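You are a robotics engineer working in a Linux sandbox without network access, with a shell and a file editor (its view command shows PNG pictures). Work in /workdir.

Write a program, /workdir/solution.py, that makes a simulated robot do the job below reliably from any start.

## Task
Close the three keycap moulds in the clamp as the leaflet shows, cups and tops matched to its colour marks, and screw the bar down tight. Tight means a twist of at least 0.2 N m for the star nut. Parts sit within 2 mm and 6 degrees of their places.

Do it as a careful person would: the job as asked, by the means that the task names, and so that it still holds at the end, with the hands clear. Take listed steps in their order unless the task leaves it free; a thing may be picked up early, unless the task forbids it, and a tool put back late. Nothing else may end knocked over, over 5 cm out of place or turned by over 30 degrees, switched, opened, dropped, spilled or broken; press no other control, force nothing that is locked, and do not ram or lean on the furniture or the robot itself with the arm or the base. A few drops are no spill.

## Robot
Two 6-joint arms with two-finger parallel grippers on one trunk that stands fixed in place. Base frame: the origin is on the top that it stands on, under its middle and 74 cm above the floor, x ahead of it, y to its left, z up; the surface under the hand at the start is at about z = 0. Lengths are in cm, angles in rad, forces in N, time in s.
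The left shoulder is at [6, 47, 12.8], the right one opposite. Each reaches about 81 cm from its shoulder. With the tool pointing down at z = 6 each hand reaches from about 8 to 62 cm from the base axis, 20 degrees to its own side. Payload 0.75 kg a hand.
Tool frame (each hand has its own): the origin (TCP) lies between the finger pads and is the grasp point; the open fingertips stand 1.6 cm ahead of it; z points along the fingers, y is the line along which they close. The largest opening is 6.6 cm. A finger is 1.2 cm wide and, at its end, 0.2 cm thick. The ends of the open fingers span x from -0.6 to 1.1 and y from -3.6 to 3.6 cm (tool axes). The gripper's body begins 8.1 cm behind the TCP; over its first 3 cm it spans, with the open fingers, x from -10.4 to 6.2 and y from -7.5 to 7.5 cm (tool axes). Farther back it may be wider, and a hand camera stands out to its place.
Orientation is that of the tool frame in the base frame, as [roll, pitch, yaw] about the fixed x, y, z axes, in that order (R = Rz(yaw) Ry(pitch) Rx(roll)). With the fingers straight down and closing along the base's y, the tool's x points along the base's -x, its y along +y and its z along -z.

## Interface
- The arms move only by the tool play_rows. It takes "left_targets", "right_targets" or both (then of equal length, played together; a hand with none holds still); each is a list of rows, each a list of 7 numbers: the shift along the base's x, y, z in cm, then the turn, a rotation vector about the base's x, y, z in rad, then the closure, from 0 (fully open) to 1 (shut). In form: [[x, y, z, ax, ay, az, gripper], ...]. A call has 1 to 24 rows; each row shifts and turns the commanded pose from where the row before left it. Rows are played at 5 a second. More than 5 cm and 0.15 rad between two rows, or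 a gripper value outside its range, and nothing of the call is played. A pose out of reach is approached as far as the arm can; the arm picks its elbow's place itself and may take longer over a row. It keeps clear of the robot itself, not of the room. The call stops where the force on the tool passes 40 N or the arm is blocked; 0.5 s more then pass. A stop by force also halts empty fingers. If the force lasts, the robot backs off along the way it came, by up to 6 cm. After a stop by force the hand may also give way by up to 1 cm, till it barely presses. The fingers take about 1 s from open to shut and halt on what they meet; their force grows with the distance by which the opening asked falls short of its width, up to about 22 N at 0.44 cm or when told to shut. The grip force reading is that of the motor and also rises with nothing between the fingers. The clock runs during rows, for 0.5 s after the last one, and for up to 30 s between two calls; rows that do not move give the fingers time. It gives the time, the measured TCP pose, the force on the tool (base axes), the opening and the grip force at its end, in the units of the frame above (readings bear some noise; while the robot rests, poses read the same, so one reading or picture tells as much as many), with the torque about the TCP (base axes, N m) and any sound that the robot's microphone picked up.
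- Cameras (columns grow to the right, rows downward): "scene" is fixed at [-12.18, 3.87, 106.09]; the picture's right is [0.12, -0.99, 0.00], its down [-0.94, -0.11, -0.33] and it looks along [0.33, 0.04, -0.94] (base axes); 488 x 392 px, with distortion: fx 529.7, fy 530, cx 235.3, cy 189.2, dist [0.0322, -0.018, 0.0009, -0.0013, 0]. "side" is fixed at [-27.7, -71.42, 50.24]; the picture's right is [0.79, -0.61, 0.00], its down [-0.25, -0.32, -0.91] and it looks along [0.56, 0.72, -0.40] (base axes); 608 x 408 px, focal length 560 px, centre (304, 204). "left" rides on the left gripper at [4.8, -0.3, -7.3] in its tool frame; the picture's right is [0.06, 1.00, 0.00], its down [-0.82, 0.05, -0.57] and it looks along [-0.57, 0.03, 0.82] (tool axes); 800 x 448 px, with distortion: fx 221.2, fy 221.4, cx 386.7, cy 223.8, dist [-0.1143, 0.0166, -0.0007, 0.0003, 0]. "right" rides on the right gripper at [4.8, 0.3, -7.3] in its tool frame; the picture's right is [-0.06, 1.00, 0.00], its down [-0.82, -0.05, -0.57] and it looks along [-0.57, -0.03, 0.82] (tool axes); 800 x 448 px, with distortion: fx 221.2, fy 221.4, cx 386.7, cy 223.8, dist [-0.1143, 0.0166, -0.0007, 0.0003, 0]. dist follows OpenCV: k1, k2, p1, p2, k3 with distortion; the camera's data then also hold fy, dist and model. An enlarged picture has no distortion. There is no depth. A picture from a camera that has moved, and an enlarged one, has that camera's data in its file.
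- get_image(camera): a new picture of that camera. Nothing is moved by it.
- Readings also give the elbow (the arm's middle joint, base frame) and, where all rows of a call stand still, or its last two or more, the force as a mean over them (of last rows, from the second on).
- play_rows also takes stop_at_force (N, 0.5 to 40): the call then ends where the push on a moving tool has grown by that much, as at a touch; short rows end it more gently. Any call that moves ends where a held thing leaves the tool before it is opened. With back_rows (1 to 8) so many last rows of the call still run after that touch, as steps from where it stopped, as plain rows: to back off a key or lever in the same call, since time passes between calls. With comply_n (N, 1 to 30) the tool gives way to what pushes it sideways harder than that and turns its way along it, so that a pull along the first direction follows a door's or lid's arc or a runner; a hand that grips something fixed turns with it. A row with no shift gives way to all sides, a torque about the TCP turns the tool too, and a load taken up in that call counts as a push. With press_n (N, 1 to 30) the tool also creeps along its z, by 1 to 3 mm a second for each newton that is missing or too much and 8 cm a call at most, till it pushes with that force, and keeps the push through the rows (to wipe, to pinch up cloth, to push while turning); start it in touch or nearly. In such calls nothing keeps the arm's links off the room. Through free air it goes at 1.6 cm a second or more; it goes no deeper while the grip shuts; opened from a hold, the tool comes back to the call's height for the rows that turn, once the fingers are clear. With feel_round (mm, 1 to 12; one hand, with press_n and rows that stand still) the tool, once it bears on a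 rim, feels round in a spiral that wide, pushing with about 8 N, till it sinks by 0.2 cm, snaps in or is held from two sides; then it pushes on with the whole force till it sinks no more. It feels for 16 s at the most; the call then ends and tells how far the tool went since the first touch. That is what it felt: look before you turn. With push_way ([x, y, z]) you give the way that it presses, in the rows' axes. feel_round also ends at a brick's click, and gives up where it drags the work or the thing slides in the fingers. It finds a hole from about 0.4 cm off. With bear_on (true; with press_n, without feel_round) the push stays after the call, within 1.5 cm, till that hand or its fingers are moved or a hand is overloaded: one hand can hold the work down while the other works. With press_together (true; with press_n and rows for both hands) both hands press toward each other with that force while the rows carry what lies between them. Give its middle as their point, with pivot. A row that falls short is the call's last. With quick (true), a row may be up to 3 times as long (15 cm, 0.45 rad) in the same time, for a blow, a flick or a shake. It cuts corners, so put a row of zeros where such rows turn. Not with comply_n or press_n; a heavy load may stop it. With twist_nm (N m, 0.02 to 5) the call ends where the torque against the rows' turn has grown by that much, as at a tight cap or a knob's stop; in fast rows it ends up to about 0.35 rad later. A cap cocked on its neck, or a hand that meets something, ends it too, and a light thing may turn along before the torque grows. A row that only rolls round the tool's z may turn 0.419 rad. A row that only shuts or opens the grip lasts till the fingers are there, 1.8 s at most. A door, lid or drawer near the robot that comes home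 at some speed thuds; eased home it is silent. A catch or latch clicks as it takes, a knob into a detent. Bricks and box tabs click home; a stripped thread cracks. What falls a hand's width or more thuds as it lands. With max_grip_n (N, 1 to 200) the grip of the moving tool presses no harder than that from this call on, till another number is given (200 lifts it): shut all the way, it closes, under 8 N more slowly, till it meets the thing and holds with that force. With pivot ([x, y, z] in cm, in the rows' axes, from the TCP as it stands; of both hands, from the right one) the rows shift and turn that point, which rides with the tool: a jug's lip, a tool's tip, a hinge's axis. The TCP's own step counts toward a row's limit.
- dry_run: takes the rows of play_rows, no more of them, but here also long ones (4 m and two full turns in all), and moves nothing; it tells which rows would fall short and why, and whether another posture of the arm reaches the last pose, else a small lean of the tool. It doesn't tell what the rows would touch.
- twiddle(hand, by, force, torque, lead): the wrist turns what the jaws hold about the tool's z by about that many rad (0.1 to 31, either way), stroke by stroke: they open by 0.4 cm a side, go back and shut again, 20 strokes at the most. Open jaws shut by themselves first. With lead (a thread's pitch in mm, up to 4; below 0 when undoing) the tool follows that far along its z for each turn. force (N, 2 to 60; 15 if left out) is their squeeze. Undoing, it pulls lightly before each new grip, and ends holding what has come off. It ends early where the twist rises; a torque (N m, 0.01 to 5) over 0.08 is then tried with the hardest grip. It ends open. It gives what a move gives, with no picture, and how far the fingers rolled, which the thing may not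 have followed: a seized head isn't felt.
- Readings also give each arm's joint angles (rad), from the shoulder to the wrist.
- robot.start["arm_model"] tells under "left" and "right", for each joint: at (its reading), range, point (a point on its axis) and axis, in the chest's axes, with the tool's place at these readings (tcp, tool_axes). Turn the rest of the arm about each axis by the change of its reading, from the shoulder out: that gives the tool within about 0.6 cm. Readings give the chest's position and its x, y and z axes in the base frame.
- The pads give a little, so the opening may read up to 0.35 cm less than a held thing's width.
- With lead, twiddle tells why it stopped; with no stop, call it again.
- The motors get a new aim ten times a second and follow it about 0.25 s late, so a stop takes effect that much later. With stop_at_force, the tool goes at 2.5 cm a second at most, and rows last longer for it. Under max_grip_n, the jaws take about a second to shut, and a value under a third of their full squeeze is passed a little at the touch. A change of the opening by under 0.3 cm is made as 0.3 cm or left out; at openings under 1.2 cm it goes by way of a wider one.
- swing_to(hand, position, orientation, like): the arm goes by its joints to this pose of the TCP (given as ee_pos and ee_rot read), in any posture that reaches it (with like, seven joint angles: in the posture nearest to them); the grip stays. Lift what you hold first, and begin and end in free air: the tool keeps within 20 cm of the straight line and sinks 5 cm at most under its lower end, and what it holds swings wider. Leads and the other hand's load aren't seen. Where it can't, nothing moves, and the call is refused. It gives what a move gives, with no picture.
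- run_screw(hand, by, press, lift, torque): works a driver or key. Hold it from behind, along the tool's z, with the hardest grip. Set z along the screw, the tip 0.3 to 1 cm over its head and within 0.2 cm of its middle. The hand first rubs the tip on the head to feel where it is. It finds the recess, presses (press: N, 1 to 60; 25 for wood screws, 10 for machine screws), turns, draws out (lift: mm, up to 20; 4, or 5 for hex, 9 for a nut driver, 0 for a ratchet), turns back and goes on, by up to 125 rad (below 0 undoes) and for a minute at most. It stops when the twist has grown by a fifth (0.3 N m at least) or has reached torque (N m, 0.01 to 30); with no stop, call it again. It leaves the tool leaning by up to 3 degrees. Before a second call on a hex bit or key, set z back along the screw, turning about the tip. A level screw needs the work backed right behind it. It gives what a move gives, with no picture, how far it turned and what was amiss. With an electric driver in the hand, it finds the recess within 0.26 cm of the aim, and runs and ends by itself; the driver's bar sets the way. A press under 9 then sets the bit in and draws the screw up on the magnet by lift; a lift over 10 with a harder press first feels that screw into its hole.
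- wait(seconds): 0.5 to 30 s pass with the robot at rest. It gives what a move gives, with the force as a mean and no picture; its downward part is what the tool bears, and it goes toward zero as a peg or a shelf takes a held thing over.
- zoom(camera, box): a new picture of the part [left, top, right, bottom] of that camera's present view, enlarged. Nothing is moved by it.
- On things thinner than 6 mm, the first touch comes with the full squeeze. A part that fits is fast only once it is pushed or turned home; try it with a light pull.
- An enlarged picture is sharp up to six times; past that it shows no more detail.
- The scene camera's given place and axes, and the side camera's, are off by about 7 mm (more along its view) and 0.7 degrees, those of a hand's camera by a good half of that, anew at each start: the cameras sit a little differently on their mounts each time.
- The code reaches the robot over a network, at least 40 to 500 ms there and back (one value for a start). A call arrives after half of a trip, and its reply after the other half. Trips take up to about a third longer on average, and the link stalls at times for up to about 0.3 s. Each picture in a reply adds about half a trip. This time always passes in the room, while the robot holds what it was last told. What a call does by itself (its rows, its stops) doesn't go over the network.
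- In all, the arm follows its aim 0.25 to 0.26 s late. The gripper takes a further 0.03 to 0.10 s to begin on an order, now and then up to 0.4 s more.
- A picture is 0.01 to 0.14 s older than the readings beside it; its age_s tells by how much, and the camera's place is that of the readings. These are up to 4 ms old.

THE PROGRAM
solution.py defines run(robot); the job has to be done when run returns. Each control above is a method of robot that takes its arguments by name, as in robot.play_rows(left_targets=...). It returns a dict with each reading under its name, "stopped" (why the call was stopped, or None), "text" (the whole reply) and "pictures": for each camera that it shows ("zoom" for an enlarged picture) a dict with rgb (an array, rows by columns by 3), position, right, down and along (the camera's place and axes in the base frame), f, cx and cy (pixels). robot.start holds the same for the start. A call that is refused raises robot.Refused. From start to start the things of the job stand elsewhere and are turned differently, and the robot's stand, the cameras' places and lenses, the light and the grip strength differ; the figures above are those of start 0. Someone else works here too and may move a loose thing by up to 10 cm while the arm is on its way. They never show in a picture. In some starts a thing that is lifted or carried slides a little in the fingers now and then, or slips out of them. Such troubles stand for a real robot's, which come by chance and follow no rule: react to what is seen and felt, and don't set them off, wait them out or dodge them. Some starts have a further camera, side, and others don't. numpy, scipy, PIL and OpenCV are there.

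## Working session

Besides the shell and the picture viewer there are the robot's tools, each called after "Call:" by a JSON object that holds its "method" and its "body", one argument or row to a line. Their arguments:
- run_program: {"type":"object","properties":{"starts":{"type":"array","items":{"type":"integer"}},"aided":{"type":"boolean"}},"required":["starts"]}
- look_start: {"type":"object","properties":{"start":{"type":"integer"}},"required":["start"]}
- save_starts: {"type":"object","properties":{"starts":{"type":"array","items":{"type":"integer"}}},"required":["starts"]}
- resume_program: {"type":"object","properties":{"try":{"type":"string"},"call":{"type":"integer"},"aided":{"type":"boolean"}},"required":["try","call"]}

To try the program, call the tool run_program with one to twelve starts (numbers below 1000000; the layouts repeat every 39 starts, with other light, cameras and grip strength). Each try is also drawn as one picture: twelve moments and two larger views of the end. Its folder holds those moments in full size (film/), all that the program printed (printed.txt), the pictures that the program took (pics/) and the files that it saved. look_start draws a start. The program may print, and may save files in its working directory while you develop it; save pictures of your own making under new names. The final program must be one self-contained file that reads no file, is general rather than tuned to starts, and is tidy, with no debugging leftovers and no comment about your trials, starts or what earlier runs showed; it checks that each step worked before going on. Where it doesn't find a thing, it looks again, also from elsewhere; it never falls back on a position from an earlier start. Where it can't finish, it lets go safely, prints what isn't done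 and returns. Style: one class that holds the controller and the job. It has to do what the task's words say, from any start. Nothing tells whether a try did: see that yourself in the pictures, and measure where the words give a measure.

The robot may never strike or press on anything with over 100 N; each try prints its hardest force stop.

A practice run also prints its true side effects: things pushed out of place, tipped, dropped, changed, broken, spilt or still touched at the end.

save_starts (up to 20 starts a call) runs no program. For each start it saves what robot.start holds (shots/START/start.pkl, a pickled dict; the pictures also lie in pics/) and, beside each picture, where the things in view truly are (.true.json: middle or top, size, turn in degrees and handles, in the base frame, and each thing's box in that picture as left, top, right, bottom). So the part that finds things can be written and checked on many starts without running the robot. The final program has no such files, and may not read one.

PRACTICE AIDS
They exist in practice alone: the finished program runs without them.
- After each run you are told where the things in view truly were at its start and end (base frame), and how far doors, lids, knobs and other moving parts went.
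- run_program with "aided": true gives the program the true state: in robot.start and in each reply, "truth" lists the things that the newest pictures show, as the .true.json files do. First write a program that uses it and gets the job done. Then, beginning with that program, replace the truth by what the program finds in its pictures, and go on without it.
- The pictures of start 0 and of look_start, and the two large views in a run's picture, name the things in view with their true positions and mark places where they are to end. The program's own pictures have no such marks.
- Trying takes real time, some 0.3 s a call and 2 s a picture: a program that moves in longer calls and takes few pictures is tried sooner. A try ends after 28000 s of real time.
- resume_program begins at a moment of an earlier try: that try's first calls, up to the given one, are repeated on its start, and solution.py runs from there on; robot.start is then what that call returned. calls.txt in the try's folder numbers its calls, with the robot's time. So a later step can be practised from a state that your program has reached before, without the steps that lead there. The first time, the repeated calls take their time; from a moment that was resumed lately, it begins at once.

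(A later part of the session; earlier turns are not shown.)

```bash
cd /workdir && cat src/c_pictures.py
```

```text
# ---------------------------------------------------------------- laying shapes onto pictures

def camera_of(picture):
    axes = np.array([picture['right'], picture['down'], picture['along']]).T
    return pose(picture['position'], Rotation.from_matrix(axes).as_matrix())


def view_of(picture):
    """A picture without distortion, with its camera's pose and the solids that stand in the way."""
    rgb = np.asarray(picture['rgb'], np.float32)
    return Record(rgb=rgb, tone=np.log(cv2.GaussianBlur(rgb, (0, 0), 0.8) + 20), f=picture['f'],
                  centre=np.array([picture['cx'], picture['cy']]) - 0.5, camera=camera_of(picture), solids=[])


def project(view, points):
    local = carry(inverse(view.camera), points)
    depth = np.maximum(local[..., 2:], 0.05)
    return view.f * local[..., :2] / depth + view.centre, depth[..., 0]


def in_sight(view, points):
    pixels, depth = project(view, points)
    keep = (depth > 1) & (pixels > 3).all(axis=1) & (pixels < np.array(view.rgb.shape[1::-1]) - 4).all(axis=1)
    for planes in view.solids:
        keep[keep] = ~hidden_by(planes, view.camera[:3, 3], points[keep])
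    return keep


def edges_in(view, form, place):
    """The shape's visible edge points in a view: in the shape's frame, their pixels and normals."""
    edges = seen_edges(form, carry(inverse(place), view.camera[:3, 3]))
    edges = edges[in_sight(view, carry(place, edges[:, :3]))]
    pixels, depth = project(view, carry(place, edges[:, :3]))
    way = project(view, carry(place, edges[:, :3] + 0.01 * edges[:, 3:]))[0] - pixels
    keep = np.linalg.norm(way, axis=1) * depth / view.f > 0.003
    return edges[keep, :3], pixels[keep], unit(way[keep])[:, ::-1] * [1, -1]


def steps_across(view, pixels, normals, reach):
    """Where the colour steps along each normal: the offsets (px) and the strengths (0 where none)."""
    offsets = np.arange(-reach - 1, reach + 2)
    line = pixels[:, None] + offsets[:, None] * normals[:, None]
    profile = 0
    for side in (-2, 0, 2):
        at = (line + side * normals[:, None, ::-1] * [1, -1]).astype(np.float32)
        profile = profile + cv2.remap(view.tone, at, None, cv2.INTER_LINEAR, borderMode=cv2.BORDER_REPLICATE) / 3
    slope = np.linalg.norm(profile[:, 2:] - profile[:, :-2], axis=2)
    before, here, after = slope[:, :-2], slope[:, 1:-1], slope[:, 2:]
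    peak = (here >= before) & (here > after)
    shift = 0.5 * (before - after) / np.minimum(before - 2 * here + after, -1e-6)
    return offsets[2:-2] + np.where(peak, shift, 0), np.where(peak, here ** 2 / (here ** 2 + 0.05 ** 2), 0)


def pick_steps(offsets, strengths, expected, width):
    score = strengths * np.exp(-0.5 * ((offsets - expected[:, None]) / width) ** 2)
    rows, best = np.arange(len(score)), score.argmax(axis=1)
    return offsets[rows, best], strengths[rows, best], score[rows, best]


def fit(views, form, place, slack=0.3, trust=(1.0, 1.0, 1.0, 0.04, 0.04, 0.2)):
    """Moves the shape, from up to slack cm off, onto the pictures' edges. trust: the spread of the given pose."""
    start, prior = place, np.diag(1 / np.square(trust))
    normal, quality, count = prior, 0.0, 0
    for stage in (1.0, 0.6, 0.35, 0.2, 0.0, 0.0):
        found = []
        for view in views:
            points, pixels, normals = edges_in(view, form, place)
            if len(points) > 3:
                scale = view.f / np.median(project(view, carry(place, points))[1])
                width = max(stage * slack * scale, 1.3)
                found.append((view, points, pixels, normals, width,
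                              *steps_across(view, pixels, normals, int(2 * width) + 3)))
        if not found:
            return Record(place=start, quality=0.0, count=0, spread=np.array(trust))
        for _ in range(4):
            normal, pull, scores = prior.copy(), prior @ difference(start, place), []
            for view, points, pixels, normals, width, offsets, strengths in found:
                world = carry(place, points)
                now, depth = project(view, world)
                expected = ((now - pixels) * normals).sum(axis=1)
                offset, strength, score = pick_steps(offsets, strengths, expected, width)
                miss = offset - expected
                weight = strength / (1 + (miss / (0.6 * width)) ** 2) ** 2 / (2.0 * width) ** 2
                tip = -((now - view.centre) * normals).sum(axis=1)
                slope = np.c_[view.f * normals, tip] / depth[:, None] @ view.camera[:3, :3].T
                rows = np.hstack([slope, np.cross(world - place[:3, 3], slope)])
                normal += rows.T @ (rows * weight[:, None])
                pull += rows.T @ (weight * miss)
                scores.append(score)
            place = advanced(place, np.linalg.solve(normal, pull))
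            quality, count = np.concatenate(scores).mean(), sum(map(len, scores))
    return Record(place=place, quality=quality, count=count, spread=np.sqrt(np.diag(np.linalg.inv(normal))))


def edge_maps(tone, shrink):
    """How well the picture, made smaller, shows an edge in each of twelve directions."""
    small = cv2.resize(tone, None, fx=shrink, fy=shrink, interpolation=cv2.INTER_AREA)
    small = cv2.GaussianBlur(small, (0, 0), 0.7)
    dx, dy = (cv2.Sobel(small, cv2.CV_32F, i, 1 - i) / 4 for i in (1, 0))
    xx, xy, yy = (dx * dx).sum(axis=2), (dx * dy).sum(axis=2), (dy * dy).sum(axis=2)
    total = xx + yy + 0.06 ** 2
    maps = []
    for angle in np.arange(12) * np.pi / 12:
        agree = ((xx - yy) * np.cos(2 * angle) + 2 * xy * np.sin(2 * angle)) / total
        agree = np.maximum(agree, 0) ** 2 * (0.6 + 0.4 * total / (total + 0.25 ** 2))
        maps.append(cv2.GaussianBlur(agree.astype(np.float32), (0, 0), 0.8))
    return maps


def sweep(view, form, places, reach, detail=12.0, keep=3, least=20):
    """Tries each of the poses, shifted across the picture by up to reach cm; gives the best few."""
    trials = [(place, *edges_in(view, form, place)[1:]) for place in places]
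    trials = [trial for trial in trials if len(trial[1]) >= least]
    if not trials:
        return []
    scale = view.f / project(view, trials[0][0][:3, 3])[1]
    shrink = min(1.0, detail / scale)
    span = int(reach * scale * shrink) + 1
    pixels = np.vstack([trial[1] for trial in trials])
    low = np.maximum(pixels.min(axis=0) - (span + 4) / shrink, 0).astype(int)
    high = (pixels.max(axis=0) + (span + 4) / shrink).astype(int)
    maps = [np.pad(each, span) for each in edge_maps(view.tone[low[1]:high[1], low[0]:high[0]], shrink)]
    limit = np.array(maps[0].shape[::-1]) - 2 * span - 1
    results = []
    for place, pixels, normals in trials:
        cells = np.clip(np.rint((pixels - low + 0.5) * shrink - 0.5), 0, limit).astype(int)
        bins = np.rint(np.arctan2(normals[:, 1], normals[:, 0]) * 12 / np.pi).astype(int) % 12
        marks = np.unique(np.c_[cells, bins], axis=0)
        total = sum(maps[k][v:v + 2 * span + 1, u:u + 2 * span + 1] for u, v, k in marks) / len(marks)
        v, u = np.unravel_index(total.argmax(), total.shape)
        shift = (np.array([u, v]) - span) / shrink * project(view, place[:3, 3])[1] / view.f
        results.append((total[v, u], pose(place[:3, 3] + view.camera[:3, :2] @ shift, place[:3, :3])))
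    results.sort(key=lambda result: -result[0])
    return [place for _, place in results[:keep]]


def search(view, form, places, reach, trust=(1.0, 1.0, 1.0, 0.04, 0.04, 0.2), keep=3, depths=(0.0,)):
    """The best fit of the shape near any of the poses, which may be nearer or farther by these shares."""
    expected, starts = places[0], sweep(view, form, places, reach, keep=keep)
    if len(depths) > 1:
        eye = view.camera[:3, 3]
        places = [pose(start[:3, 3] + share * (start[:3, 3] - eye), start[:3, :3]) for start in starts for share in depths]
        starts = sweep(view, form, places, min(reach, 1.5), keep=keep)
    return max((fit([view], form, place, 0.2, trust) for place in [expected, *starts]), key=lambda each: each.quality)
```

```bash
cd /workdir && cat src/d_finding.py
```

```text
# ---------------------------------------------------------------- finding things on the table

def stitched(pictures):
    """One picture out of enlarged ones from the same place."""
    f = np.median([picture['f'] for picture in pictures])
    corners = np.vstack([(np.array([[0, 0], p['rgb'].shape[1::-1]]) - [p['cx'], p['cy']]) * f / p['f'] for p in pictures])
    origin, size = corners.min(axis=0), np.ptp(corners, axis=0).astype(int)
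    total, weights = 0, 1e-15
    for picture in pictures:
        scale = f / picture['f']
        shift = -origin - (np.array([picture['cx'], picture['cy']]) - 0.5) * scale - 0.5
        height, width = picture['rgb'].shape[:2]
        weight = np.outer(np.bartlett(height + 2)[1:-1], np.bartlett(width + 2)[1:-1])[..., None] ** 2
        layer = np.dstack([picture['rgb'] * weight, weight]).astype(np.float32)
        layer = cv2.warpAffine(layer, np.c_[scale * np.eye(2), shift], tuple(map(int, size)))
        total, weights = total + layer[..., :3], weights + layer[..., 3:] * 1e0
    return dict(pictures[0], rgb=total / weights, f=f, cx=-origin[0], cy=-origin[1])


def spots_of(view, sort, area, number):
    """The likeliest upright poses of a sort of thing in an area (x from, x to, y from, y to) of the table."""
    detail = 3.0 if sort.radius > 5 else 6.0
    span = int(sort.radius * detail) + 2
    x, y = (np.arange(2 * int(low * detail) - 2 * span, 2 * int(high * detail) + 2 * span) / (2 * detail)
            for low, high in (area[:2], area[2:]))
    grid = np.dstack([*np.meshgrid(x, y), np.full((len(y), len(x)), sort.face)])
    pixels = project(view, grid)[0].astype(np.float32)
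    maps = edge_maps(cv2.remap(view.tone, pixels, None, cv2.INTER_LINEAR, borderMode=cv2.BORDER_REPLICATE), 0.5)
    edges = sort.form.edges[(abs(sort.form.edges[:, 2] - sort.face) < 0.01) & (abs(sort.form.edges[:, 5]) < 0.1)]
    height, width = np.array(maps[0].shape) - 2 * span
    best, yaws = np.zeros((2, height, width), np.float32)
    for yaw in np.arange(0, sort.period, 1.5 / (sort.radius * detail)):
        cells = np.rint(carry(upright(yaw=yaw), edges[:, :3])[:, :2] * detail).astype(int) + span
        bins = np.rint((np.arctan2(edges[:, 4], edges[:, 3]) + yaw) * 12 / np.pi + 6).astype(int) % 12
        marks = np.unique(np.c_[cells, bins], axis=0)
        total = sum(maps[k][v:v + height, u:u + width] for u, v, k in marks) / len(marks)
        yaws[total > best] = yaw
        best = np.maximum(best, total)
    places = []
    for _ in range(number):
        v, u = np.unravel_index(best.argmax(), best.shape)
        places.append(upright(x[2 * (u + span)] + 0.25 / detail, y[2 * (v + span)] + 0.25 / detail, 0, yaws[v, u]))
        cv2.circle(best, (int(u), int(v)), int(2.2 * detail), 0, -1)
    return places


def colour_at(view, points):
    """The brightness and the two tints, all as logarithms, of the view at these points."""
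    pixels = project(view, points)[0].astype(np.float32)
    tones = cv2.remap(view.tone, pixels[None], None, cv2.INTER_LINEAR, borderMode=cv2.BORDER_REPLICATE)[0]
    red, green, blue = np.median(tones, axis=0)
    return np.array([(red + green + blue) / 3, red - green, blue - green])


def colour_of(view, sort, place):
    x, y, z = sort.patch
    return colour_at(view, carry(place, list(product((x, -x), (y, -y), [z]))))


def turned_copies(sort, place, span):
    """The pose, turned about its own upright by up to span either way."""
    step = 0.25 / sort.radius
    count = int(min(span, sort.period / 2) / step + 0.5)
    return [place @ upright(yaw=step * k) for k in sorted(range(-count, count + 1), key=abs)]


def found_in(view, sort, area):
    """The fits of a sort of thing in an area of the table, the best first."""
    fits = []
    for spot in spots_of(view, sort, area, {'core': 36, 'clamp': 3, 'bar': 6}.get(sort.name, 14)):
        places = turned_copies(sort, spot, 1.0 if sort.name == 'core' else 0.0)
        fits.append(search(view, sort.form, places, 1.0, (1, 1, 0.5, 0.025, 0.025, 0.2), keep=2))
    return sorted((each for each in fits if each.quality > 0.6), key=lambda each: -each.quality)


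def leaflet_in(view):
    """The leaflet that stands behind the work, facing the robot."""
    places = [upright(x, y, 0, yaw) for x in (42, 34, 50) for y in range(-24, 49, 12)
              for yaw in np.radians(np.arange(-114, -65, 3))]
    starts = sweep(view, LEAFLET, places, 7, detail=2.0, keep=5, least=120)
    fits = [fit([view], LEAFLET, place, 0.8, (2, 2, 0.5, 0.02, 0.02, 0.1)) for place in starts]
    return max(fits, key=lambda each: each.quality, default=None)
```

```bash
cd /workdir && sed -n 1,290p src/e_job.py
```

```text
# ---------------------------------------------------------------- the controller and the job

FRICTION = np.array([0.0042, 0.0125, 0.0046, 0.0012, 0.002, 0.005])
TABLE = (0, 56, -52, 52)
LEVEL = (1.0, 1.0, 1.0, 0.035, 0.035, 0.2)
KNOWN = (0.15, 0.15, 0.15, 0.007, 0.007, 0.007)


class MouldCloser:
    def __init__(self, robot):
        self.robot = robot
        self.reading = robot.start
        self.arms = [self.arm_from(robot.start, 'left'), self.arm_from(robot.start, 'right')]
        self.scene = {key: value for key, value in robot.start['pictures']['scene'].items()}
        self.scene_shift = np.zeros(3)
        self.leaflet = None
        self.clamp = self.thing('clamp')
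        self.cups = [self.thing('cup', self.clamp, x) for x in POCKETS]
        self.cores = [self.thing('core', cup) for cup in self.cups]
        self.tops = [self.thing('top', cup) for cup in self.cups]
        self.bar = self.thing('bar', self.clamp)
        self.nuts = [self.thing('nut', self.clamp, x) for x in STUDS]
        self.parts = [*self.cups, *self.cores, *self.tops, self.bar, *self.nuts]

    @staticmethod
    def thing(name, bearer=None, x=0.0):
        return Record(sort=SORTS[name], bearer=bearer, x=x, place=None, tint=np.zeros(2), seated=False)

    def arm_from(self, start, name):
        model, picture = start['arm_model'][name], start['pictures'][name]
        arm = Record(name=name, model=model, lens=picture, error=np.zeros(6), rest=np.zeros(6), lag=np.zeros(6),
                     shoulder=np.add(start['chest position'], model['point'][1]), axis=DOWN[:3, 2], closure=0.0, free=np.inf, load=None, hold=None, grip=None)
        arm.given_mount = arm.mount = inverse(self.read(arm)) @ camera_of(picture)
        return arm

    # ------------------------------------------------------------ moving

    def read(self, arm):
        angles = self.reading[f'{arm.name}_ee_rot']
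        return pose(self.reading[f'{arm.name}_ee_pos'], Rotation.from_euler('xyz', angles).as_matrix())

    def gap(self, arm):
        return self.reading[f'{arm.name}_finger_gap']

    def borne(self, arm):
        """Whether something pushes the hand up, clearly more than on its last way down through the air."""
        return self.reading[f'{arm.name}_wrist_force'][2] > arm.free + 7

    def arm_axes(self, arm):
        return np.kron(np.eye(2), turn((0, 0, heading(arm.shoulder, self.read(arm)[:3, 3]))))

    def tool(self, arm, read=None):
        """Where the tool truly is: the reading, with the error that the hand's camera has shown."""
        return advanced(self.read(arm) if read is None else read, self.arm_axes(arm) @ arm.error)

    def effects(self, arm):
        return joint_effects(arm.model, self.reading[f'{arm.name}_joint angles'])

    def play(self, arm, steps, **options):
        """Plays the steps of one hand. Tells why it was stopped, if it was."""
        rows = []
        for step in steps:
            wanted = arm.rest + step
            row = np.r_[wanted[:3].round(2), wanted[3:].round(3)]
            arm.rest, arm.axis = wanted - row, turn(row[3:]) @ arm.axis
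            rows.append([*map(float, row), arm.closure])
        for first in range(0, len(rows), 24):
            self.reading = self.robot.play_rows(**{f'{arm.name}_targets': rows[first:first + 24]}, **options)
            if self.reading['stopped']:
                arm.lag = np.zeros(6)
                return self.reading['stopped']
        return None

    def nudge(self, arm, error, pace=1.5):
        """Moves the tool by a short step, and each joint that takes part through its friction first."""
        effects, before = self.effects(arm), self.read(arm)
        change = np.linalg.solve(effects, error)
        driven, edge = abs(change) > 0.0006, np.sign(change) * FRICTION
        slack = effects @ np.where(driven, edge - arm.lag, 0)
        count = int(max(length(error[:3]) / pace, length(error[3:]) / 0.08)) + 1
        stopped = self.play(arm, [error / count + slack * (row == 0) for row in range(count)] + [np.zeros(6)])
        if not stopped:
            arm.lag += np.linalg.solve(effects, error + slack - difference(self.read(arm), before))
            arm.lag += driven * min(0.4 + 0.4 * length(error[:3]), 1) * (edge - arm.lag)
        return stopped

    def relax(self, arm):
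        """Takes the strain out of the joints, so that the hand stays where it is when it lets go."""
        self.play(arm, [-self.effects(arm) @ arm.lag, np.zeros(6)])
        arm.lag = np.zeros(6)

    def steer(self, arm, goal, side=0.1, height=0.15, angle=0.012, tries=6):
        """Brings the tool to a pose nearby. Tells whether it got within the given distances."""
        for attempt in range(tries + 1):
            error = difference(goal, self.tool(arm))
            good = length(error[:2]) < side, abs(error[2]) < height, length(error[3:]) < angle
            if all(good) or attempt == tries or self.borne(arm):
                return all(good)
            if good[1]:
                error[2] = 0
            if good[2]:
                effects = self.effects(arm)[:, :3]
                error = effects @ np.linalg.solve(effects[:3], error[:3])
            if self.nudge(arm, error):
                return False

    def set_gap(self, arm, gap, **options):
        arm.closure = float(np.clip(1 - gap / WIDEST, 0, 1))
        self.play(arm, [np.zeros(6)] * 2, **options)

    def follow(self, arm, poses):
        arm.free = np.inf
        steps = [difference(b, a) for a, b in zip([self.tool(arm)] + poses, poses)]
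        stopped = self.play(arm, steps)
        to_joints = np.linalg.pinv(self.effects(arm))
        for step in [] if stopped else steps:
            arm.lag = np.clip(arm.lag + to_joints @ step, -FRICTION, FRICTION)
        return stopped

    # ------------------------------------------------------------ keeping clear

    def obstacles(self, without=()):
        """Points on all that the hands must not meet."""
        points = [post((0, 0), 5.2, (1, 3)), post((0, 0), 3.5, range(5, 40, 2))]
        for arm in self.arms:
            points += [post(arm.shoulder, 10.5, (2,)), post(arm.shoulder, 7, range(4, 17, 3))]
        if self.leaflet is not None:
            face = [on_leaflet(x, up) for x in np.arange(21, -46, -1.5) for up in np.arange(0, 30.1, 1.5)]
            back = [(21, 19.3 - y * 0.43, z) for x, y, z in face if x == 21]
            points.append(carry(self.leaflet, face + back))
        for thing in self.lying(without):
            points.append(carry(thing.place, thing.sort.form.edges[::2, :3]))
            if thing is self.clamp:
                points.append(carry(thing.place, [(x, 0, z) for x in STUDS for z in np.arange(1.2, 7, 0.4)]))
        return np.vstack(points)

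    def lying(self, without=()):
        left_out = [*without, *(arm.load for arm in self.arms)]
        return [thing for thing in [self.clamp, *self.parts]
                if thing.place is not None and not any(thing is other for other in left_out)]

    @staticmethod
    def room(arm, tool, solids, points):
        """The least distances from the points: of the given solids (tool frame), and of the hand's body and forearm."""
        local = carry(inverse(tool), points)
        near = local[np.linalg.norm(local, axis=1) < 27]
        upper = carry(inverse(forearm(arm.shoulder, tool)), points[points[:, 2] > 17])
        bulk = [distance_to(planes, near).min(initial=9) for planes in HAND_BODY]
        return (min(distance_to(planes, near).min(initial=9) for planes in solids),
                min(*bulk, distance_to(FOREARM[0], upper).min(initial=9)))

    def carried(self, arm):
        solids = finger_solids(self.gap(arm))
        return solids + placed(self.held_form(arm).solids, arm.hold) if arm.load else solids

    def route(self, arm, goal):
        """The poses of the best way to the goal: up, across, if need be by way of the open table, and down."""
        start, points, solids = self.tool(arm), self.obstacles(), self.carried(arm)
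        middle = (start[:3, 3] + goal[:3, 3]) / 2
        detours = [[], [(19, np.clip(middle[1], -28, 28))], [(28, np.clip(middle[1], -35, 35))]]
        options = []
        for height, detour in product((0, 8, 11, 14, 20, 28), detours):
            ends = [raised(each, max(0, height - each[2, 3])) for each in (start, goal)]
            stops = [pose((x, y, max(end[2, 3] for end in ends)), end[:3, :3]) for x, y in detour for end in ends]
            legs = [start, ends[0], *stops, ends[1], goal]
            poses = [each for a, b in zip(legs, legs[1:]) if length(difference(b, a)) > 1e-3
                     for each in sweep_between(arm.shoulder, a, b)]
            options.append((len(poses) * 0.02 + height * 0.03 * bool(arm.load), poses))
        best = Record(cost=np.inf, poses=[goal])
        for cost, poses in sorted(options, key=lambda option: option[0]):
            worst = 0.0
            for each in poses[:-1]:
                if cost + worst >= best.cost:
                    break
                room = min(*self.room(arm, each, solids, points), each[2, 3] - 4 + 9 * (poses[0][0, 3] == each[0, 3]))
                worst = max(worst, 2 * (2.5 - room), 5 * (stretch(arm.shoulder, each) - 59),
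                            16 - length(each[:2, 3] - arm.shoulder[:2]))
            if cost + worst < best.cost:
                best = Record(cost=cost + worst, poses=poses)
        return best.poses

    def travel(self, arm, goal):
        stopped = self.follow(arm, self.route(arm, goal))
        if stopped:
            raise RuntimeError(f'the {arm.name} hand was stopped on its way: {stopped}')
        self.steer(arm, goal, 0.4, 0.4, 0.03, tries=2)

    @staticmethod
    def parking(arm):
        return upright(22, arm.shoulder[1] * 1.19, 25) @ DOWN

    def park(self, arm):
        if length(difference(self.parking(arm), self.tool(arm))[:3]) > 4:
            self.travel(arm, self.parking(arm))

    # ------------------------------------------------------------ looking

    def look(self, arm, points=None):
        """An enlarged picture of the hand's camera that shows these points, or all that it sees."""
        lens = arm.lens
        size = np.array(lens['rgb'].shape[1::-1], float)
        low, high = np.zeros(2), size
        if points is not None:
            local = carry(inverse(self.tool(arm) @ arm.mount), points)
            ray = local[:, :2] / np.maximum(local[:, 2:], 0.45 * np.linalg.norm(local, axis=1, keepdims=True))
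            square = (ray ** 2).sum(axis=1, keepdims=True)
            pixels = lens['f'] * ray * (1 + lens['dist'][0] * square + lens['dist'][1] * square ** 2)
            pixels = np.clip(pixels + [lens['cx'], lens['cy']], 0, size)
            half = size * np.clip((np.ptp(pixels, axis=0) / size).max(), 1 / 5, 1) / 2
            middle = np.clip((pixels.min(axis=0) + pixels.max(axis=0)) / 2, half, size - half)
            low, high = middle - half, middle + half
        view = view_of(self.robot.zoom(camera=arm.name, box=[*map(float, low), *map(float, high)])['pictures']['zoom'])
        view.read = view.camera @ inverse(arm.given_mount)
        view.camera = self.tool(arm, view.read) @ arm.mount
        return view

    def screen(self, arm, view, thing):
        """Tells the view what may hide the thing: the fingers, what they hold and the other things."""
        tool = self.tool(arm, view.read)
        view.camera = tool @ arm.mount
        view.solids = placed(finger_solids(self.gap(arm)), tool, 0.08)
        if arm.load and arm.load is not thing:
            view.solids += placed(self.held_form(arm).solids, tool @ arm.hold, 0.08)
        for other in self.lying([thing, thing.bearer, self.clamp]):
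            if length(other.place[:3, 3] - tool[:3, 3]) < 18 + other.sort.radius:
                view.solids += placed(other.sort.form.solids, other.place, 0.04)
        if thing.place is not None and thing.bearer is not None and not arm.load is thing:
            for bearer in (thing.bearer, self.clamp):
                if bearer.place is not None:
                    view.solids += placed(bearer.sort.form.solids, bearer.place, -0.05)
        return view

    @staticmethod
    def surroundings(thing, margin, place=None):
        """The corners of a box round a thing."""
        edges = thing.sort.form.edges[:, :3]
        corners = list(product(*zip(edges.min(axis=0) - [margin, margin, 0], edges.max(axis=0) + [margin, margin, 0])))
        return carry(thing.place if place is None else place, corners)

    def calibrate(self, arm):
        """Finds where the hand's camera truly sits, from how it sees the fingers."""
        self.play(arm, [np.zeros(6)] * 3)
        picture = self.robot.zoom(camera=arm.name, box=[250, 130, 550, 298])['pictures']['zoom']
        view = view_of(picture)
        view.camera = arm.given_mount = inverse(self.read(arm)) @ view.camera
        offsets = product(sorted(np.arange(-1.6, 1.7, 0.2), key=abs), (0, -0.7, 0.7), (0, -0.7, 0.7))
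        places = [pose(view.camera[:3, :3] @ (x, y, z)) for z, x, y in offsets]
        fingers = search(view, finger_outline(self.gap(arm)), places, 0.45, (0.6, 0.6, 0.6, 0.007, 0.007, 0.007))
        arm.mount = inverse(fingers.place) @ arm.given_mount
        return fingers.quality > 0.75

    def scene_view(self, area=TABLE):
        """The scene camera's picture of an area of the table, enlarged piece by piece."""
        whole = view_of(self.scene)
        whole.camera[:3, 3] += self.scene_shift
        grid = [(x, y, 0) for x in np.linspace(*area[:2], 15) for y in np.linspace(*area[2:], 27)]
        pixels, depth = project(whole, grid)
        size = np.array(whole.rgb.shape[1::-1], float)
        pixels = np.clip(pixels, 0, size)
        piece = size * min(whole.f / np.median(depth) / 13, 1)
        first = np.minimum(pixels.min(axis=0), size - piece)
        last = np.maximum(pixels.max(axis=0) - piece, first)
        counts = np.ceil((last - first) / (piece - 4)).astype(int) + 1
        pictures = []
        for corner in product(*(np.linspace(a, b, n) for a, b, n in zip(first, last, counts))):
            if ((pixels >= corner) & (pixels <= corner + piece)).all(axis=1).any():
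                box = [*map(float, corner), *map(float, corner + piece)]
                pictures.append(self.robot.zoom(camera='scene', box=box)['pictures']['zoom'])
        view = view_of(stitched(pictures))
        view.camera[:3, 3] += self.scene_shift
        return view

    def could_be(self, thing, view, found):
        """Whether what was found has the thing's colour and stands where no other thing is."""
        for other in self.lying([thing]):
            centre = carry(inverse(other.place), found.place[:3, 3])
            if distance_to(other.sort.form.solids[0], np.array([[*centre[:2], 0.4]]))[0] < 0.8:
                return False
        brightness, *tint = colour_of(view, thing.sort, found.place)
        if thing.sort.name in ('core', 'nut') and (brightness > 5.0) != (thing.sort.name == 'core'):
            return False
        if thing.sort.name == 'top' and fit([view], SHAPES['cup'], found.place, 0.5).quality > 0.72:
            return False
        return thing is self.clamp or length(tint - thing.tint) < 0.4

    def discover(self, view, area=TABLE):
        """Takes from the view the places of the things that are missing."""
        for sort in SORTS.values():
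```

```bash
cd /workdir && sed -n 290,530p src/e_job.py
```

```text
        for sort in SORTS.values():
            missing = [thing for thing in [self.clamp, *self.parts] if thing.sort is sort and thing.place is None]
            if not missing or self.clamp.place is None and sort.name != 'clamp':
                continue
            for found in found_in(view, sort, area):
                thing = next((thing for thing in missing
                              if thing.place is None and found.quality > 0.68 and self.could_be(thing, view, found)), None)
                if thing:
                    thing.place = upright(*found.place[:2, 3], 0, yaw_of(found.place))
                    if thing is self.clamp:
                        self.read_marks(view, found.place)

    def read_marks(self, view, place):
        for cup, top in zip(self.cups, self.tops):
            patch = list(product((cup.x - 0.6, cup.x + 0.6), (-1, 0, 1), [0.8]))
            cup.tint = top.tint = colour_at(view, carry(place, patch))[1:]

    def level(self, arm, view, place, height):
        """Takes the error of the readings from a thing that stands upright at a known height. Gives its true pose."""
        tool = self.tool(arm, view.read)
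        relative = inverse(tool) @ place
        correction = np.r_[0, 0, 0, np.cross(place[:3, 2], (0, 0, 1))]
        correction[2] = height - (advanced(tool, correction) @ relative)[2, 3]
        arm.error += self.arm_axes(arm).T @ correction
        place = self.tool(arm, view.read) @ relative
        return upright(*place[:3, 3], yaw_of(place))

    def put(self, thing, place):
        """Notes a new place of a thing, and of what sits on it."""
        for part in self.parts:
            if part.seated and part.bearer is thing:
                self.put(part, place @ inverse(thing.place) @ part.place)
        thing.place = place

    def sight(self, arm, thing, reach, span=0.2, view=None, trust=LEVEL):
        """Looks at a thing that stands on the table, up to reach cm from where it was. Tells whether it is there."""
        view = self.screen(arm, view or self.look(arm, self.surroundings(thing, reach + 0.4)), thing)
        depths = np.arange(-0.12, 0.125, 0.3 / max(thing.sort.radius, 7)) if reach > 1 else (0.0,)
        found = search(view, thing.sort.form, turned_copies(thing.sort, thing.place, span), reach, trust, depths=depths)
        self.note('sight', view, thing, found)
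        if found.quality < 0.6 or found.count < 60 or tilt_of(found.place) > 0.15:
            return False
        self.put(thing, self.level(arm, view, found.place, 0.0))
        return True

    def note(self, *args):
        pass

    # ------------------------------------------------------------ choosing a hand and a grip

    def strain(self, arm, tool, opening, points, hover=6.0):
        """What speaks against this pose of a hand and the way down to it; infinite where it cannot be taken."""
        far = max(stretch(arm.shoulder, raised(tool, height)) for height in (0, hover))
        if far > 59.3 or abs(roll(arm.shoulder, tool)) > ROLL_LIMIT:
            return np.inf
        fingers, body = self.room(arm, tool, finger_solids(opening), points)
        body = min(body, self.room(arm, raised(tool, hover), finger_solids(opening), points)[1])
        if fingers < 0.1 or body < 0.5:
            return np.inf
        return (max(far - 55, 0) ** 2 * 0.3 + 3 * max(1.0 - fingers, 0) ** 2 + max(3 - body, 0) ** 2
                + 0.1 * abs(roll(arm.shoulder, tool)))

    def grips(self, arm, part, place, points, any_way=False):
        """The ways in which an arm can take a part that lies at a place, the best first."""
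        sort, options = part.sort, []
        turns = np.arange(0, 2 * np.pi - 0.01, sort.period)
        quarters = range(len(sort.widths)) if any_way else [0]
        for angle, quarter, lean in product(turns, quarters, (0, 0.2, -0.2, 0.35, -0.35, 0.5) if any_way else [0]):
            grip = grip_on(sort, quarter, lean)
            grip.tool = upright(yaw=angle) @ grip.tool
            grip.cost = self.strain(arm, place @ grip.tool, grip.opening, points) + 5 * abs(lean)
            options.append(grip)
        return sorted((grip for grip in options if grip.cost < np.inf), key=lambda grip: grip.cost)

    def seat_of(self, part):
        return part.bearer.place @ upright(x=part.x, z=part.sort.seat)

    def seating(self, arm, part):
        """The cost and the pose of the better way for an arm to hold a part at its seat."""
        points = self.obstacles([self.clamp, *(other for other in self.parts if other.seated or other is part)])
        tools = [self.seat_of(part) @ upright(yaw=angle) @ grip_on(part.sort).tool for angle in (0, np.pi)]
        return min(((self.strain(arm, tool, WIDEST, points, part.sort.entry + 2), tool) for tool in tools),
                   key=lambda option: option[0])

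    def direct_plan(self, part, place):
        points, best = self.obstacles([part]), Record(cost=np.inf)
        for arm in self.arms:
            cost, tool = self.seating(arm, part)
            for grip in self.grips(arm, part, place, points)[:1] if cost < best.cost else []:
                if cost + grip.cost < best.cost:
                    best = Record(cost=cost + grip.cost, arm=arm, grip=grip, tool=tool, spot=None)
        return best

    def relay_plan(self, part):
        """A way to lay the part where it can be taken to its seat."""
        points, best = self.obstacles([part]), Record(cost=np.inf)
        seats = [self.seating(arm, part)[0] for arm in self.arms]
        taker = self.arms[int(np.argmin(seats))]
        takes = [(arm, self.grips(arm, part, part.place, points, any_way=True)[:6]) for arm in self.arms]
        low, solid = points[points[:, 2] < 8] * [1, 1, 0] + [0, 0, 0.3], part.sort.form.solids[0]
        spots = []
        for x, y, yaw in product(range(10, 42, 2), range(-30, 31, 2), np.arange(0, np.pi, np.pi / 6)):
            far = stretch(taker.shoulder, upright(x, y, 6) @ DOWN)
            if far < 57.5 and (yaw < part.sort.period - 0.01):
                spot = upright(x, y, 0, yaw)
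                free = distance_to(solid, carry(inverse(spot), low[abs(low[:, :2] - (x, y)).max(axis=1) < 17])).min(initial=9)
                if free > 1.2:
                    spots.append((max(3.5 - free, 0) ** 2 + 0.3 * max(far - 55, 0) ** 2
                                  + 0.03 * length(spot[:2, 3] - part.place[:2, 3]), spot))
        for cost, spot in sorted(spots, key=lambda option: option[0]):
            if cost + min((grips[0].cost for _, grips in takes if grips), default=np.inf) >= best.cost - 0.5:
                break
            for (arm, grips), angle in product(takes, np.arange(0, 2 * np.pi - 0.01, part.sort.period)):
                for grip in grips:
                    tool = spot @ upright(yaw=angle) @ grip.tool
                    if cost + grip.cost < best.cost and stretch(arm.shoulder, tool) < 59:
                        total = cost + grip.cost + self.strain(arm, tool, grip.opening, points, 3)
                        if total < best.cost:
                            total += min((each.cost for each in self.grips(taker, part, spot, points)), default=np.inf)
                        if total < best.cost:
                            best = Record(cost=total, arm=arm, grip=grip, tool=tool, spot=spot)
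        best.cost += min(seats)
        return best

    def plan(self, part):
        direct = self.direct_plan(part, part.place)
        if direct.cost < 6:
            return direct
        relay = self.relay_plan(part)
        return relay if relay.cost + 3 < direct.cost else direct

    # ------------------------------------------------------------ taking and seating

    def holds(self, arm):
        return 0.6 * arm.grip.width < self.gap(arm) < arm.grip.width + 0.25

    def held_form(self, arm):
        """The shape of what the hand holds; cups and tops give in the grip."""
        sort = arm.load.sort
        share = min((self.gap(arm) + 0.08) / arm.grip.width, 1) if sort.name in ('cup', 'top') else 1
        return squeezed(sort.form, (share, 1, 1) if arm.grip.quarter else (1, share, 1))

    def pick(self, arm, part, grip):
        """Takes the part. Tells whether the hand has it."""
        self.park(self.arms[arm is self.arms[0]])
        self.travel(arm, raised(part.place @ grip.tool, 6))
        self.set_gap(arm, WIDEST)
        if not self.sight(arm, part, 2.5):
            part.place = None
            return False
        self.set_gap(arm, grip.opening)
        self.steer(arm, raised(part.place @ grip.tool, part.sort.height - part.sort.tips + 0.9), 0.2, 0.3, 0.02)
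        if not self.sight(arm, part, 0.7, 0.0):
            part.place = None
            return False
        goal = part.place @ grip.tool
        self.steer(arm, raised(goal, 0.4), 0.12, 0.3, 0.02, tries=3)
        self.steer(arm, goal, 0.1, 0.1, 0.02, tries=4)
        self.note('at grip', difference(goal, self.tool(arm)))
        self.set_gap(arm, 0)
        arm.load, arm.grip, arm.hold = part, grip, inverse(self.tool(arm)) @ part.place
        self.note('gap', self.gap(arm), self.reading[f'{arm.name}_finger_force'])
        self.nudge(arm, np.r_[0, 0, 3, 0, 0, 0])
        return self.holds(arm) and self.check_hold(arm, self.look(arm, self.surroundings(part, 0.8, self.tool(arm) @ arm.hold)))

    def check_hold(self, arm, view):
        """Measures how the part sits between the fingers."""
        part, tool = arm.load, self.tool(arm, view.read)
        views, form, trust = [self.screen(arm, view, part)], self.held_form(arm), (0.5, 0.5, 0.5, 0.1, 0.1, 0.1)
        found = search(view, form, [tool @ arm.hold], 0.5, trust)
        if part is self.bar:
            end = min(STUDS, key=lambda x: carry(arm.hold, (x, 0, 0))[0])
            views.append(self.screen(arm, self.look(arm, carry(found.place, [(end - 2, -2, 1), (end + 2, 2, 1)])), part))
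            found = fit(views, form, found.place, 0.4, trust)
        self.note('hold', view, part, found, np.round(difference(inverse(tool) @ found.place, arm.hold) * [10, 10, 10, 57, 57, 57], 1))
        if found.quality < 0.55:
            return False
        arm.hold = inverse(tool) @ found.place
        return True

    def aim(self, arm, part, first=False):
        """Looks at the held part and its seat. Gives the pose of the tool that seats it."""
        seat = self.seat_of(part)
        points = np.vstack([carry(seat, list(product((-4, 4), (-4, 4), [-seat[2, 3]]))),
                            self.surroundings(part, 0.4, self.tool(arm) @ arm.hold)])
        view = self.look(arm, points)
        self.check_hold(arm, view)
        self.sight(arm, self.clamp, *((2.0, 0.04, view) if first else (0.4, 0.0, view, KNOWN)))
        if part.bearer is not self.clamp:
            found = fit([self.screen(arm, view, part.bearer)], SHAPES['cup'], part.bearer.place, 0.15,
                        (0.1, 0.1, 0.02, 0.003, 0.003, 0.03))
            self.note('bearer', view, part.bearer, found, (inverse(self.seat_of(part.bearer)) @ found.place)[:3, 3])
            self.put(part.bearer, found.place)
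        seat, held = self.seat_of(part), self.tool(arm) @ arm.hold
        yaw = yaw_of(held) - yaw_of(seat)
        return seat @ upright(yaw=yaw - wrap(yaw, part.sort.period) * (part.sort.name != 'nut')) @ inverse(arm.hold)

    def sink(self, arm, height):
        """Goes straight down through the air, and notes what the force reads on that way."""
        self.nudge(arm, np.r_[0, 0, -height, 0, 0, 0])
        arm.free = self.reading[f'{arm.name}_wrist_force'][2]

    def lower(self, arm, goal, beyond=0.3):
        """Lowers the tool in short steps, kept over the goal, till it is borne. Gives its height over the goal."""
        error, stalls = difference(goal, self.tool(arm)), 0
        while error[2] < beyond - 0.05 and stalls < 3 and not self.borne(arm):
            before = error[2]
            drop = min(beyond - error[2], 0.4 if length(error[:2]) < 0.12 else 0.2)
            if self.nudge(arm, np.r_[error[:2] * 0.7, -drop, error[3:] * 0.5]):
                stalls = 3
            error = difference(goal, self.tool(arm))
            stalls = stalls + 1 if error[2] - before < 0.06 else stalls // 3 * 3
            self.note('lower', self.err(arm, goal), self.force(arm))
        return -error[2]

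    def let_go(self, arm, gap):
        part = arm.load
        self.relax(arm)
        part.place, arm.load = self.tool(arm) @ arm.hold, None
        self.set_gap(arm, gap)

    def hover(self, arm, part, tool):
        """Brings the part to just above its seat, by way of a place from which the seat can be seen."""
        aside = pose({'bar': (0, 5.5, 0), 'nut': (-2.3, 0, 0)}.get(part.sort.name, (0, 0, -1)))
        self.travel(arm, raised(tool, part.sort.entry + 1.6) @ aside)
        goal = self.aim(arm, part, first=True)
        self.steer(arm, raised(goal, part.sort.entry + 1.6), 0.25, 0.25, 0.02, tries=2)
        self.sink(arm, 0.8)

    def insert(self, arm, part):
        """Lowers the hovering part into its seat, trying again beside it. Tells whether it went in."""
        entry = part.sort.entry
        for shift in (0, 0.2, -0.2, 0.4, -0.4, 0.1, -0.1, 0.3, -0.3, 0.6, -0.6) if part is self.bar else [0] * 4:
            goal = self.aim(arm, part) @ pose((shift, 0, 0))
            ok = self.steer(arm, raised(goal, entry + 0.45), 0.07, 0.15, 0.006, tries=10)
            self.note('hovering', ok, None, None, shift, self.err(arm, goal), self.force(arm), arm.free)
            if self.lower(arm, goal) < 0.4 * min(entry, 1.5):
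                return True
            self.relax(arm)
            self.steer(arm, raised(goal, entry + 0.8), 0.3, 0.25, 0.03)
        return False
```

```bash
cd /workdir && for f in dev/build.sh dev/devtail.py dev/x1.py dev/x8.py dev/x11.py dev/x12.py dev/t_plan.py dev/lib.py; do echo "### $f"; cat $f; done
```

```text
### dev/build.sh
#!/bin/bash
# build.sh [experiment file]
cd /workdir
if [ -n "$1" ]; then cat src/[a-y]_*.py dev/devtail.py "$1" > solution.py; else cat src/[a-z]_*.py > solution.py; fi
python3 -m py_compile solution.py
### dev/devtail.py


# ================================================================ development only
import pickle, time, sys, os
np.set_printoptions(precision=3, suppress=True, linewidth=200)
def _overlay(view, items, r=10):
    im=np.ascontiguousarray(view.rgb.astype(np.uint8)[...,::-1])
    for form,place in items:
        pts,px,nm=edges_in(view,form,place)
        if len(px)==0: continue
        off,st=steps_across(view,px,nm,5)
        o,s,sc=pick_steps(off,st,np.zeros(len(px)),1.3)
        for p,q in zip(px,sc):
            cv2.circle(im,tuple(np.rint(p*8).astype(int)),r,(0,255,0) if q>0.4 else (0,0,255),-1,cv2.LINE_AA,3)
    return im
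KEEP=True
class Counter:
    def __init__(s,robot): s.r=robot; s.n=0; s.start=robot.start; s.Refused=robot.Refused
    def __getattr__(s,k):
        f=getattr(s.r,k)
        def g(**kw):
            s.n+=1; return f(**kw)
        return g
def six(M): return np.r_[M[:3,3],np.degrees(turn_of(M))].round(2)
class Dev(MouldCloser):
    def log(s,*a):
        with open('log.txt','a') as f: print(f'[{s.robot.n} t={s.reading["time"]:.0f}]',*a,file=f)
    def note(s,tag,view=None,thing=None,found=None,*more):
        if found is None: return s.log(tag,*[x for x in (view,thing,*more) if x is not None])
        s.k=getattr(s,'k',0)+1
        s.log(f'#{s.k}',tag,thing.sort.name,six(found.place),f'q={found.quality:.2f} n={found.count}',(found.spread*[10,10,10,57,57,57]).round(2),*more)
        os.makedirs('ov',exist_ok=True)
        if KEEP: pickle.dump(dict(jpg=cv2.imencode('.jpg',view.rgb.astype(np.uint8),[1,97])[1],f=view.f,centre=view.centre,camera=view.camera,solids=view.solids,name=thing.sort.name,found=found.place,place=thing.place),open(f'ov/{s.k:03d}_{tag}_{thing.sort.name}.pkl','wb'))
        cv2.imwrite(f'ov/{s.k:03d}_{tag}_{thing.sort.name}.jpg',_overlay(view,[(next((s.held_form(a) for a in s.arms if a.load is thing),thing.sort.form),found.place)]))
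    def checkpoint(s,name):
        d={k:v for k,v in s.__dict__.items() if k!='robot'}
        pickle.dump(d,open(f'ck_{name}.pkl','wb')); s.log('checkpoint',name)
    @classmethod
    def restore(cls,robot,path):
        s=cls.__new__(cls); s.__dict__.update(pickle.load(open(path,'rb'))); s.robot=robot
        for t in [s.clamp,*s.parts]: t.sort=SORTS[t.sort.name]
        if 'left_ee_pos' in robot.start: s.reading=robot.start
        return s
    def force(s,arm): return np.r_[s.reading[f'{arm.name}_wrist_force'],s.reading[f'{arm.name}_ft_torque']]
    def err(s,arm,goal): return (difference(goal,s.tool(arm))*[10,10,10,57.3,57.3,57.3]).round(1)
    def anchor(s):
        arm=s.arms[int(s.clamp.place[1,3]<0)]; old=s.clamp.place
        s.travel(arm,upright(*old[:2,3]+[-1,np.sign(arm.shoulder[1])*3],18)@DOWN)
        s.log('anchor',s.sight(arm,s.clamp,3.5,0.06),arm.error)
        s.scene_shift=s.clamp.place[:3,3]-old[:3,3]
        for p in s.lying([s.clamp]): p.place=pose(s.scene_shift)@p.place
        s.leaflet=pose(s.scene_shift)@s.leaflet
    def verify(s,arm,part):
        seat=s.seat_of(part)
        view=s.look(arm,carry(seat,list(product((-4,4),(-4,4),[-seat[2,3],2]))))
        s.sight(arm,s.clamp,0.5,0,view)
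        f=search(s.screen(arm,view,part),part.sort.form,[part.place],0.5,(.5,.5,.5,.1,.1,.1))
        rel=inverse(s.seat_of(part))@f.place; rel=rel@upright(yaw=wrap(yaw_of(rel),part.sort.period)-yaw_of(rel))
        s.note('verify',view,part,f,'REL',six(rel)); s.put(part,f.place)
### dev/x1.py
def run(robot):
    s=Dev(Counter(robot))
    for arm in s.arms:
        t=s.tool(arm); via=upright(min(t[0,3],28),t[1,3],25)@DOWN
        s.follow(arm,sweep_between(arm.shoulder,t,via)+sweep_between(arm.shoulder,via,s.parking(arm)))
        s.log('calibrated',s.calibrate(arm),six(arm.mount@inverse(arm.given_mount)))
    v=s.scene_view(); s.discover(v); s.leaflet=leaflet_in(v).place
    for t in [s.clamp,*s.parts]: s.log(t.sort.name,None if t.place is None else six(t.place),t.tint)
    s.checkpoint('survey')
    arm=s.arms[0]; cup=s.cups[0]
    s.travel(arm,upright(*s.clamp.place[:2,3]+[-3,8],16)@DOWN)
    s.log(s.sight(arm,s.clamp,3,0.06),arm.error)
    g=grip_on(cup.sort,0); goal=min((cup.place@grip_on(cup.sort,q).tool for q in(0,2)),key=lambda T:abs(roll(arm.shoulder,T)))
    s.travel(arm,raised(goal,7)); s.log(s.sight(arm,cup,3),arm.error)
    goal=min((cup.place@grip_on(cup.sort,q).tool for q in(0,2)),key=lambda T:abs(roll(arm.shoulder,T)))
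    s.steer(arm,raised(goal,2.5),0.2,0.3); s.log(s.sight(arm,cup,0.6,0),arm.error)
    s.travel(arm,upright(24,2,12)@DOWN)
    rng=np.random.default_rng(0); base=s.tool(arm); play=s.nudge
    for i in range(14):
        goal=advanced(base,np.r_[rng.normal(size=3)*[.25,.25,.4],rng.normal(size=3)*0.01]); E=[]
        def nudge(a,e,**k):
            r=play(a,e,**k); E.append((difference(goal,s.tool(a))[:3]*10).round(1).tolist()); return r
        s.nudge=nudge
        s.log(s.steer(arm,goal,0.04,0.1,0.015,tries=10),E)
### dev/x8.py
def insert(s,arm,part,tool):
    en=part.sort.entry
    s.travel(arm,raised(tool,en+2.5))
    goal=s.aim(arm,part,2)
    s.log('steer',s.steer(arm,raised(goal,en+0.8),0.15,0.2),s.err(arm,goal))
    for k in range(3):
        goal=s.aim(arm,part,0.5)
        s.log('steer',s.steer(arm,raised(goal,en+0.35),0.07,0.15,0.008,tries=10),s.err(arm,goal),s.force(arm))
        s.checkpoint(f'{part.sort.name}{s.parts.index(part) if 0 else [p is part for p in s.parts].index(True)}_{k}')
        if part.sort.name=='nut': return goal
        left=s.lower(arm,goal)
        if left<0.15: break
        s.steer(arm,raised(goal,en+0.5),0.3,0.2)
    s.let_go(arm,min(arm.grip.width+0.8,6.6)); part.seated=True; s.log('opened',s.err(arm,goal),s.force(arm))
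    s.nudge(arm,np.r_[0,0,3,0,0,0]); s.set_gap(arm,6.6); s.verify(arm,part)
def job(s,part):
    for k in range(3):
        pl=s.plan(part); arm=pl.arm; s.log('PLAN',part.sort.name,arm.name,pl.cost,pl.spot is not None)
        if not s.pick(arm,part,pl.grip): s.log('pick failed'); raise SystemExit
        if pl.spot is None: return insert(s,arm,part,pl.tool)
        goal=pl.spot@upright(yaw=wrap(yaw_of(pl.tool@inverse(pl.grip.tool))-yaw_of(pl.spot)))@inverse(arm.hold)
        s.travel(arm,raised(goal,2)); s.lower(arm,raised(goal,-0.3)); s.let_go(arm,pl.grip.opening); s.nudge(arm,np.r_[0,0,4,0,0,0])
        part.place=upright(*part.place[:2,3],0,yaw_of(part.place))
def run(robot):
    s=Dev.restore(Counter(robot),'/workdir/runs/022_start0/ck_core.pkl'); s.robot.n=153
    arm=s.arms[0]; part=s.cores[1]
    s.nudge(arm,np.r_[0,0,2,0,0,0]); insert(s,arm,part,s.seating(arm,part)[1])
    for part in [s.cores[0],s.cores[2],*s.tops,s.bar,s.nuts[0]]: job(s,part)
### dev/x11.py
def run(robot):
    s=Dev.restore(Counter(robot),'/workdir/runs/026_start0/ck_nutdown.pkl'); s.robot.n=538
    arm=s.arms[1]; part=s.nuts[0]
    r=s.robot.dry_run(right_targets=[[0,0,0.5,0,0,0,1]]); print(r['text'][:600]); print({k:v for k,v in r.items() if k!='text'})
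    s.nudge(arm,np.r_[0,0,0.1,0,0,0]); s.let_go(arm,3.7); part.seated=True; arm.free=np.inf
    print(s.reading['text'][s.reading['text'].index('right_elbow'):])
    grip=grip_on(part.sort).tool; axis=s.read(arm)[:3,2].copy()
    def spin(angle,**k):
        nonlocal axis
        n=int(abs(angle)/0.4)+1; b=s.read(arm); p0=s.tool(arm)
        try: st=s.play(arm,[np.r_[0,0,0,axis*angle/n]]*n+[np.zeros(6)]*2,**k)
        except s.robot.Refused as e: print(e); n=int(abs(angle)/0.14)+1; st=s.play(arm,[np.r_[0,0,0,axis*angle/n]]*n+[np.zeros(6)]*2,**k)
        a=s.read(arm); s.log('spin',angle,st,'roll',round(roll(arm.shoulder,s.tool(arm)),2),'dpos',(a-b)[:3,3]*10,'dz',(a-b)[:3,2]*57,s.force(arm),s.gap(arm),s.reading[f'{arm.name}_joint angles'])
        return st
    for k in range(8):
        spin(-(2.6-roll(arm.shoulder,s.tool(arm))))
        v=s.look(arm,carry(s.clamp.place,list(product((part.x-3,part.x+3),(-4,4),(0,8)))))
        s.sight(arm,s.clamp,0.5,0,v,(.3,.3,.15,.007,.007,.03))
        f=search(s.screen(arm,v,part),part.sort.form,turned_copies(part.sort,part.place,1),0.4,(.3,.3,.3,.02,.02,.5)); s.note('nut',v,part,f,'REL',six(inverse(s.clamp.place)@f.place)[:3]); part.place=f.place
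        goal=upright(*f.place[:3,3]+[0,0,0.1],yaw_of(s.tool(arm)@DOWN))@grip
        s.log(s.steer(arm,goal,0.06,0.12,0.01),s.err(arm,goal)); s.set_gap(arm,0); s.log('shut',s.err(arm,goal),s.gap(arm),s.force(arm))
        st=spin(5.2,twist_nm=0.2); s.set_gap(arm,3.7)
        s.checkpoint(f's{k}')
        if st: break
### dev/x12.py
def run(robot):
    s=Dev(Counter(robot)); arm=s.arms[1]
    def spin(angle,**k):
        n=int(abs(angle)/0.4)+1; b=s.read(arm); q=np.array(s.reading[f'{arm.name}_joint angles'])
        st=s.play(arm,[np.r_[0,0,0,arm.axis*angle/n]]*n+[np.zeros(6)]*2,**k)
        a=s.read(arm); print('spin',angle,st,'dpos',((a-b)[:3,3]*10).round(1),'dz',((a-b)[:2,2]*57).round(2),s.force(arm)[5],((s.reading[f'{arm.name}_joint angles']-q)*1000).round()[[0,1,3,4,5]],'off',((arm.axis-a[:3,2])[:2]*57).round(2))
    t=s.tool(arm); goal=upright(24,-12,16,1.0)@pose(rotation=turn((0.02,0.01,0)))@DOWN
    s.follow(arm,sweep_between(arm.shoulder,t,goal)); s.steer(arm,goal,0.05)
    spin(-2.4)
    for k in range(4): spin(1.25)
    spin(-5); s.steer(arm,s.tool(arm)@pose((0.2,0.2,0.2)),0.05); spin(5)
    spin(-2.5,twist_nm=0.02); spin(2.5); spin(-2.5)
    print(s.play(arm,[np.r_[0,0,1,0,0,0]]*3,stop_at_force=0.5)); spin(2.5); spin(-2.5)
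### dev/t_plan.py
from lib import *
from truth import truth
import pickle,time,sys,types
NM={'clamp':'mould clamp','cup':'mould cup','core':'stem core','top':'mould top','bar':'pressure bar','nut':'star nut'}
def world(s,rng):
    st=pickle.load(open(f'/workdir/shots/{s}/start.pkl','rb')); c=MouldCloser(types.SimpleNamespace(start=st)); T=truth(s)
    for k in NM:
        tt=[t for t in T if t['name']==NM[k]]; rng.shuffle(tt)
        for th,t in zip([x for x in [c.clamp,*c.parts] if x.sort.name==k],tt): th.place=upright(*t['centre'][:2],0,np.radians(t['yaw']))
    for t in T:
        if t['name']=='mould leaflet': c.leaflet=upright(*t['centre'][:2],0,np.radians(t['yaw']))@upright(y=-9.65)
    return c
if __name__=='__main__':
  for s in map(int,sys.argv[1:]):
    c=world(s,np.random.default_rng(s)); out=[]; t=time.time()
    for p in c.parts:
        txt=p.sort.name[:3]
        for k in range(3):
            pl=c.plan(p)
            if pl.cost==np.inf: txt+=f':FAIL{p.place[:2,3]}'; break
            txt+=f":{pl.arm.name[0]}{pl.cost:.0f}"+(f"/{pl.grip.lean}" if pl.grip.lean else '')
            if pl.spot is None: break
            p.place=pl.spot; txt+=f"({pl.spot[0,3]:.0f},{pl.spot[1,3]:.0f})"
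        p.place=c.seat_of(p); p.seated=True
        if txt.count(':')>1 or pl.cost>3: out.append(txt)
    print(s,f'{time.time()-t:.0f}s',' '.join(out),flush=True)
### dev/lib.py
import glob as _g
for _f in sorted(_g.glob('/workdir/src/[a-z]_*.py')): exec(compile(open(_f).read(),_f,'exec'))
np.set_printoptions(precision=3, suppress=True, linewidth=200)
import pickle,json
def six(M): return np.r_[M[:3,3],np.degrees(turn_of(M))].round(2)
def load_view(p):
    d=pickle.load(open(p,'rb')); rgb=cv2.imdecode(d['jpg'],1).astype(np.float32)
    return Record(rgb=rgb,tone=np.log(cv2.GaussianBlur(rgb,(0,0),0.8)+20),**{k:d[k] for k in('f','centre','camera','solids','name','found','place')})
def load_pic(p):
    j=json.load(open(p[:-4]+'.json')); j['rgb']=cv2.imread(p)[...,::-1]; return view_of(j)
def overlay(view, items, r=10):
    im=np.ascontiguousarray(view.rgb.astype(np.uint8)[...,::-1])
    for form,place in items:
        pts,px,nm=edges_in(view,form,place)
        if len(px)==0: continue
        off,st=steps_across(view,px,nm,5)
        o,s,sc=pick_steps(off,st,np.zeros(len(px)),1.3)
        for p,q in zip(px,sc):
            cv2.circle(im,tuple(np.rint(p*8).astype(int)),r,(0,255,0) if q>0.4 else (0,0,255),-1,cv2.LINE_AA,3)
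    return im
```

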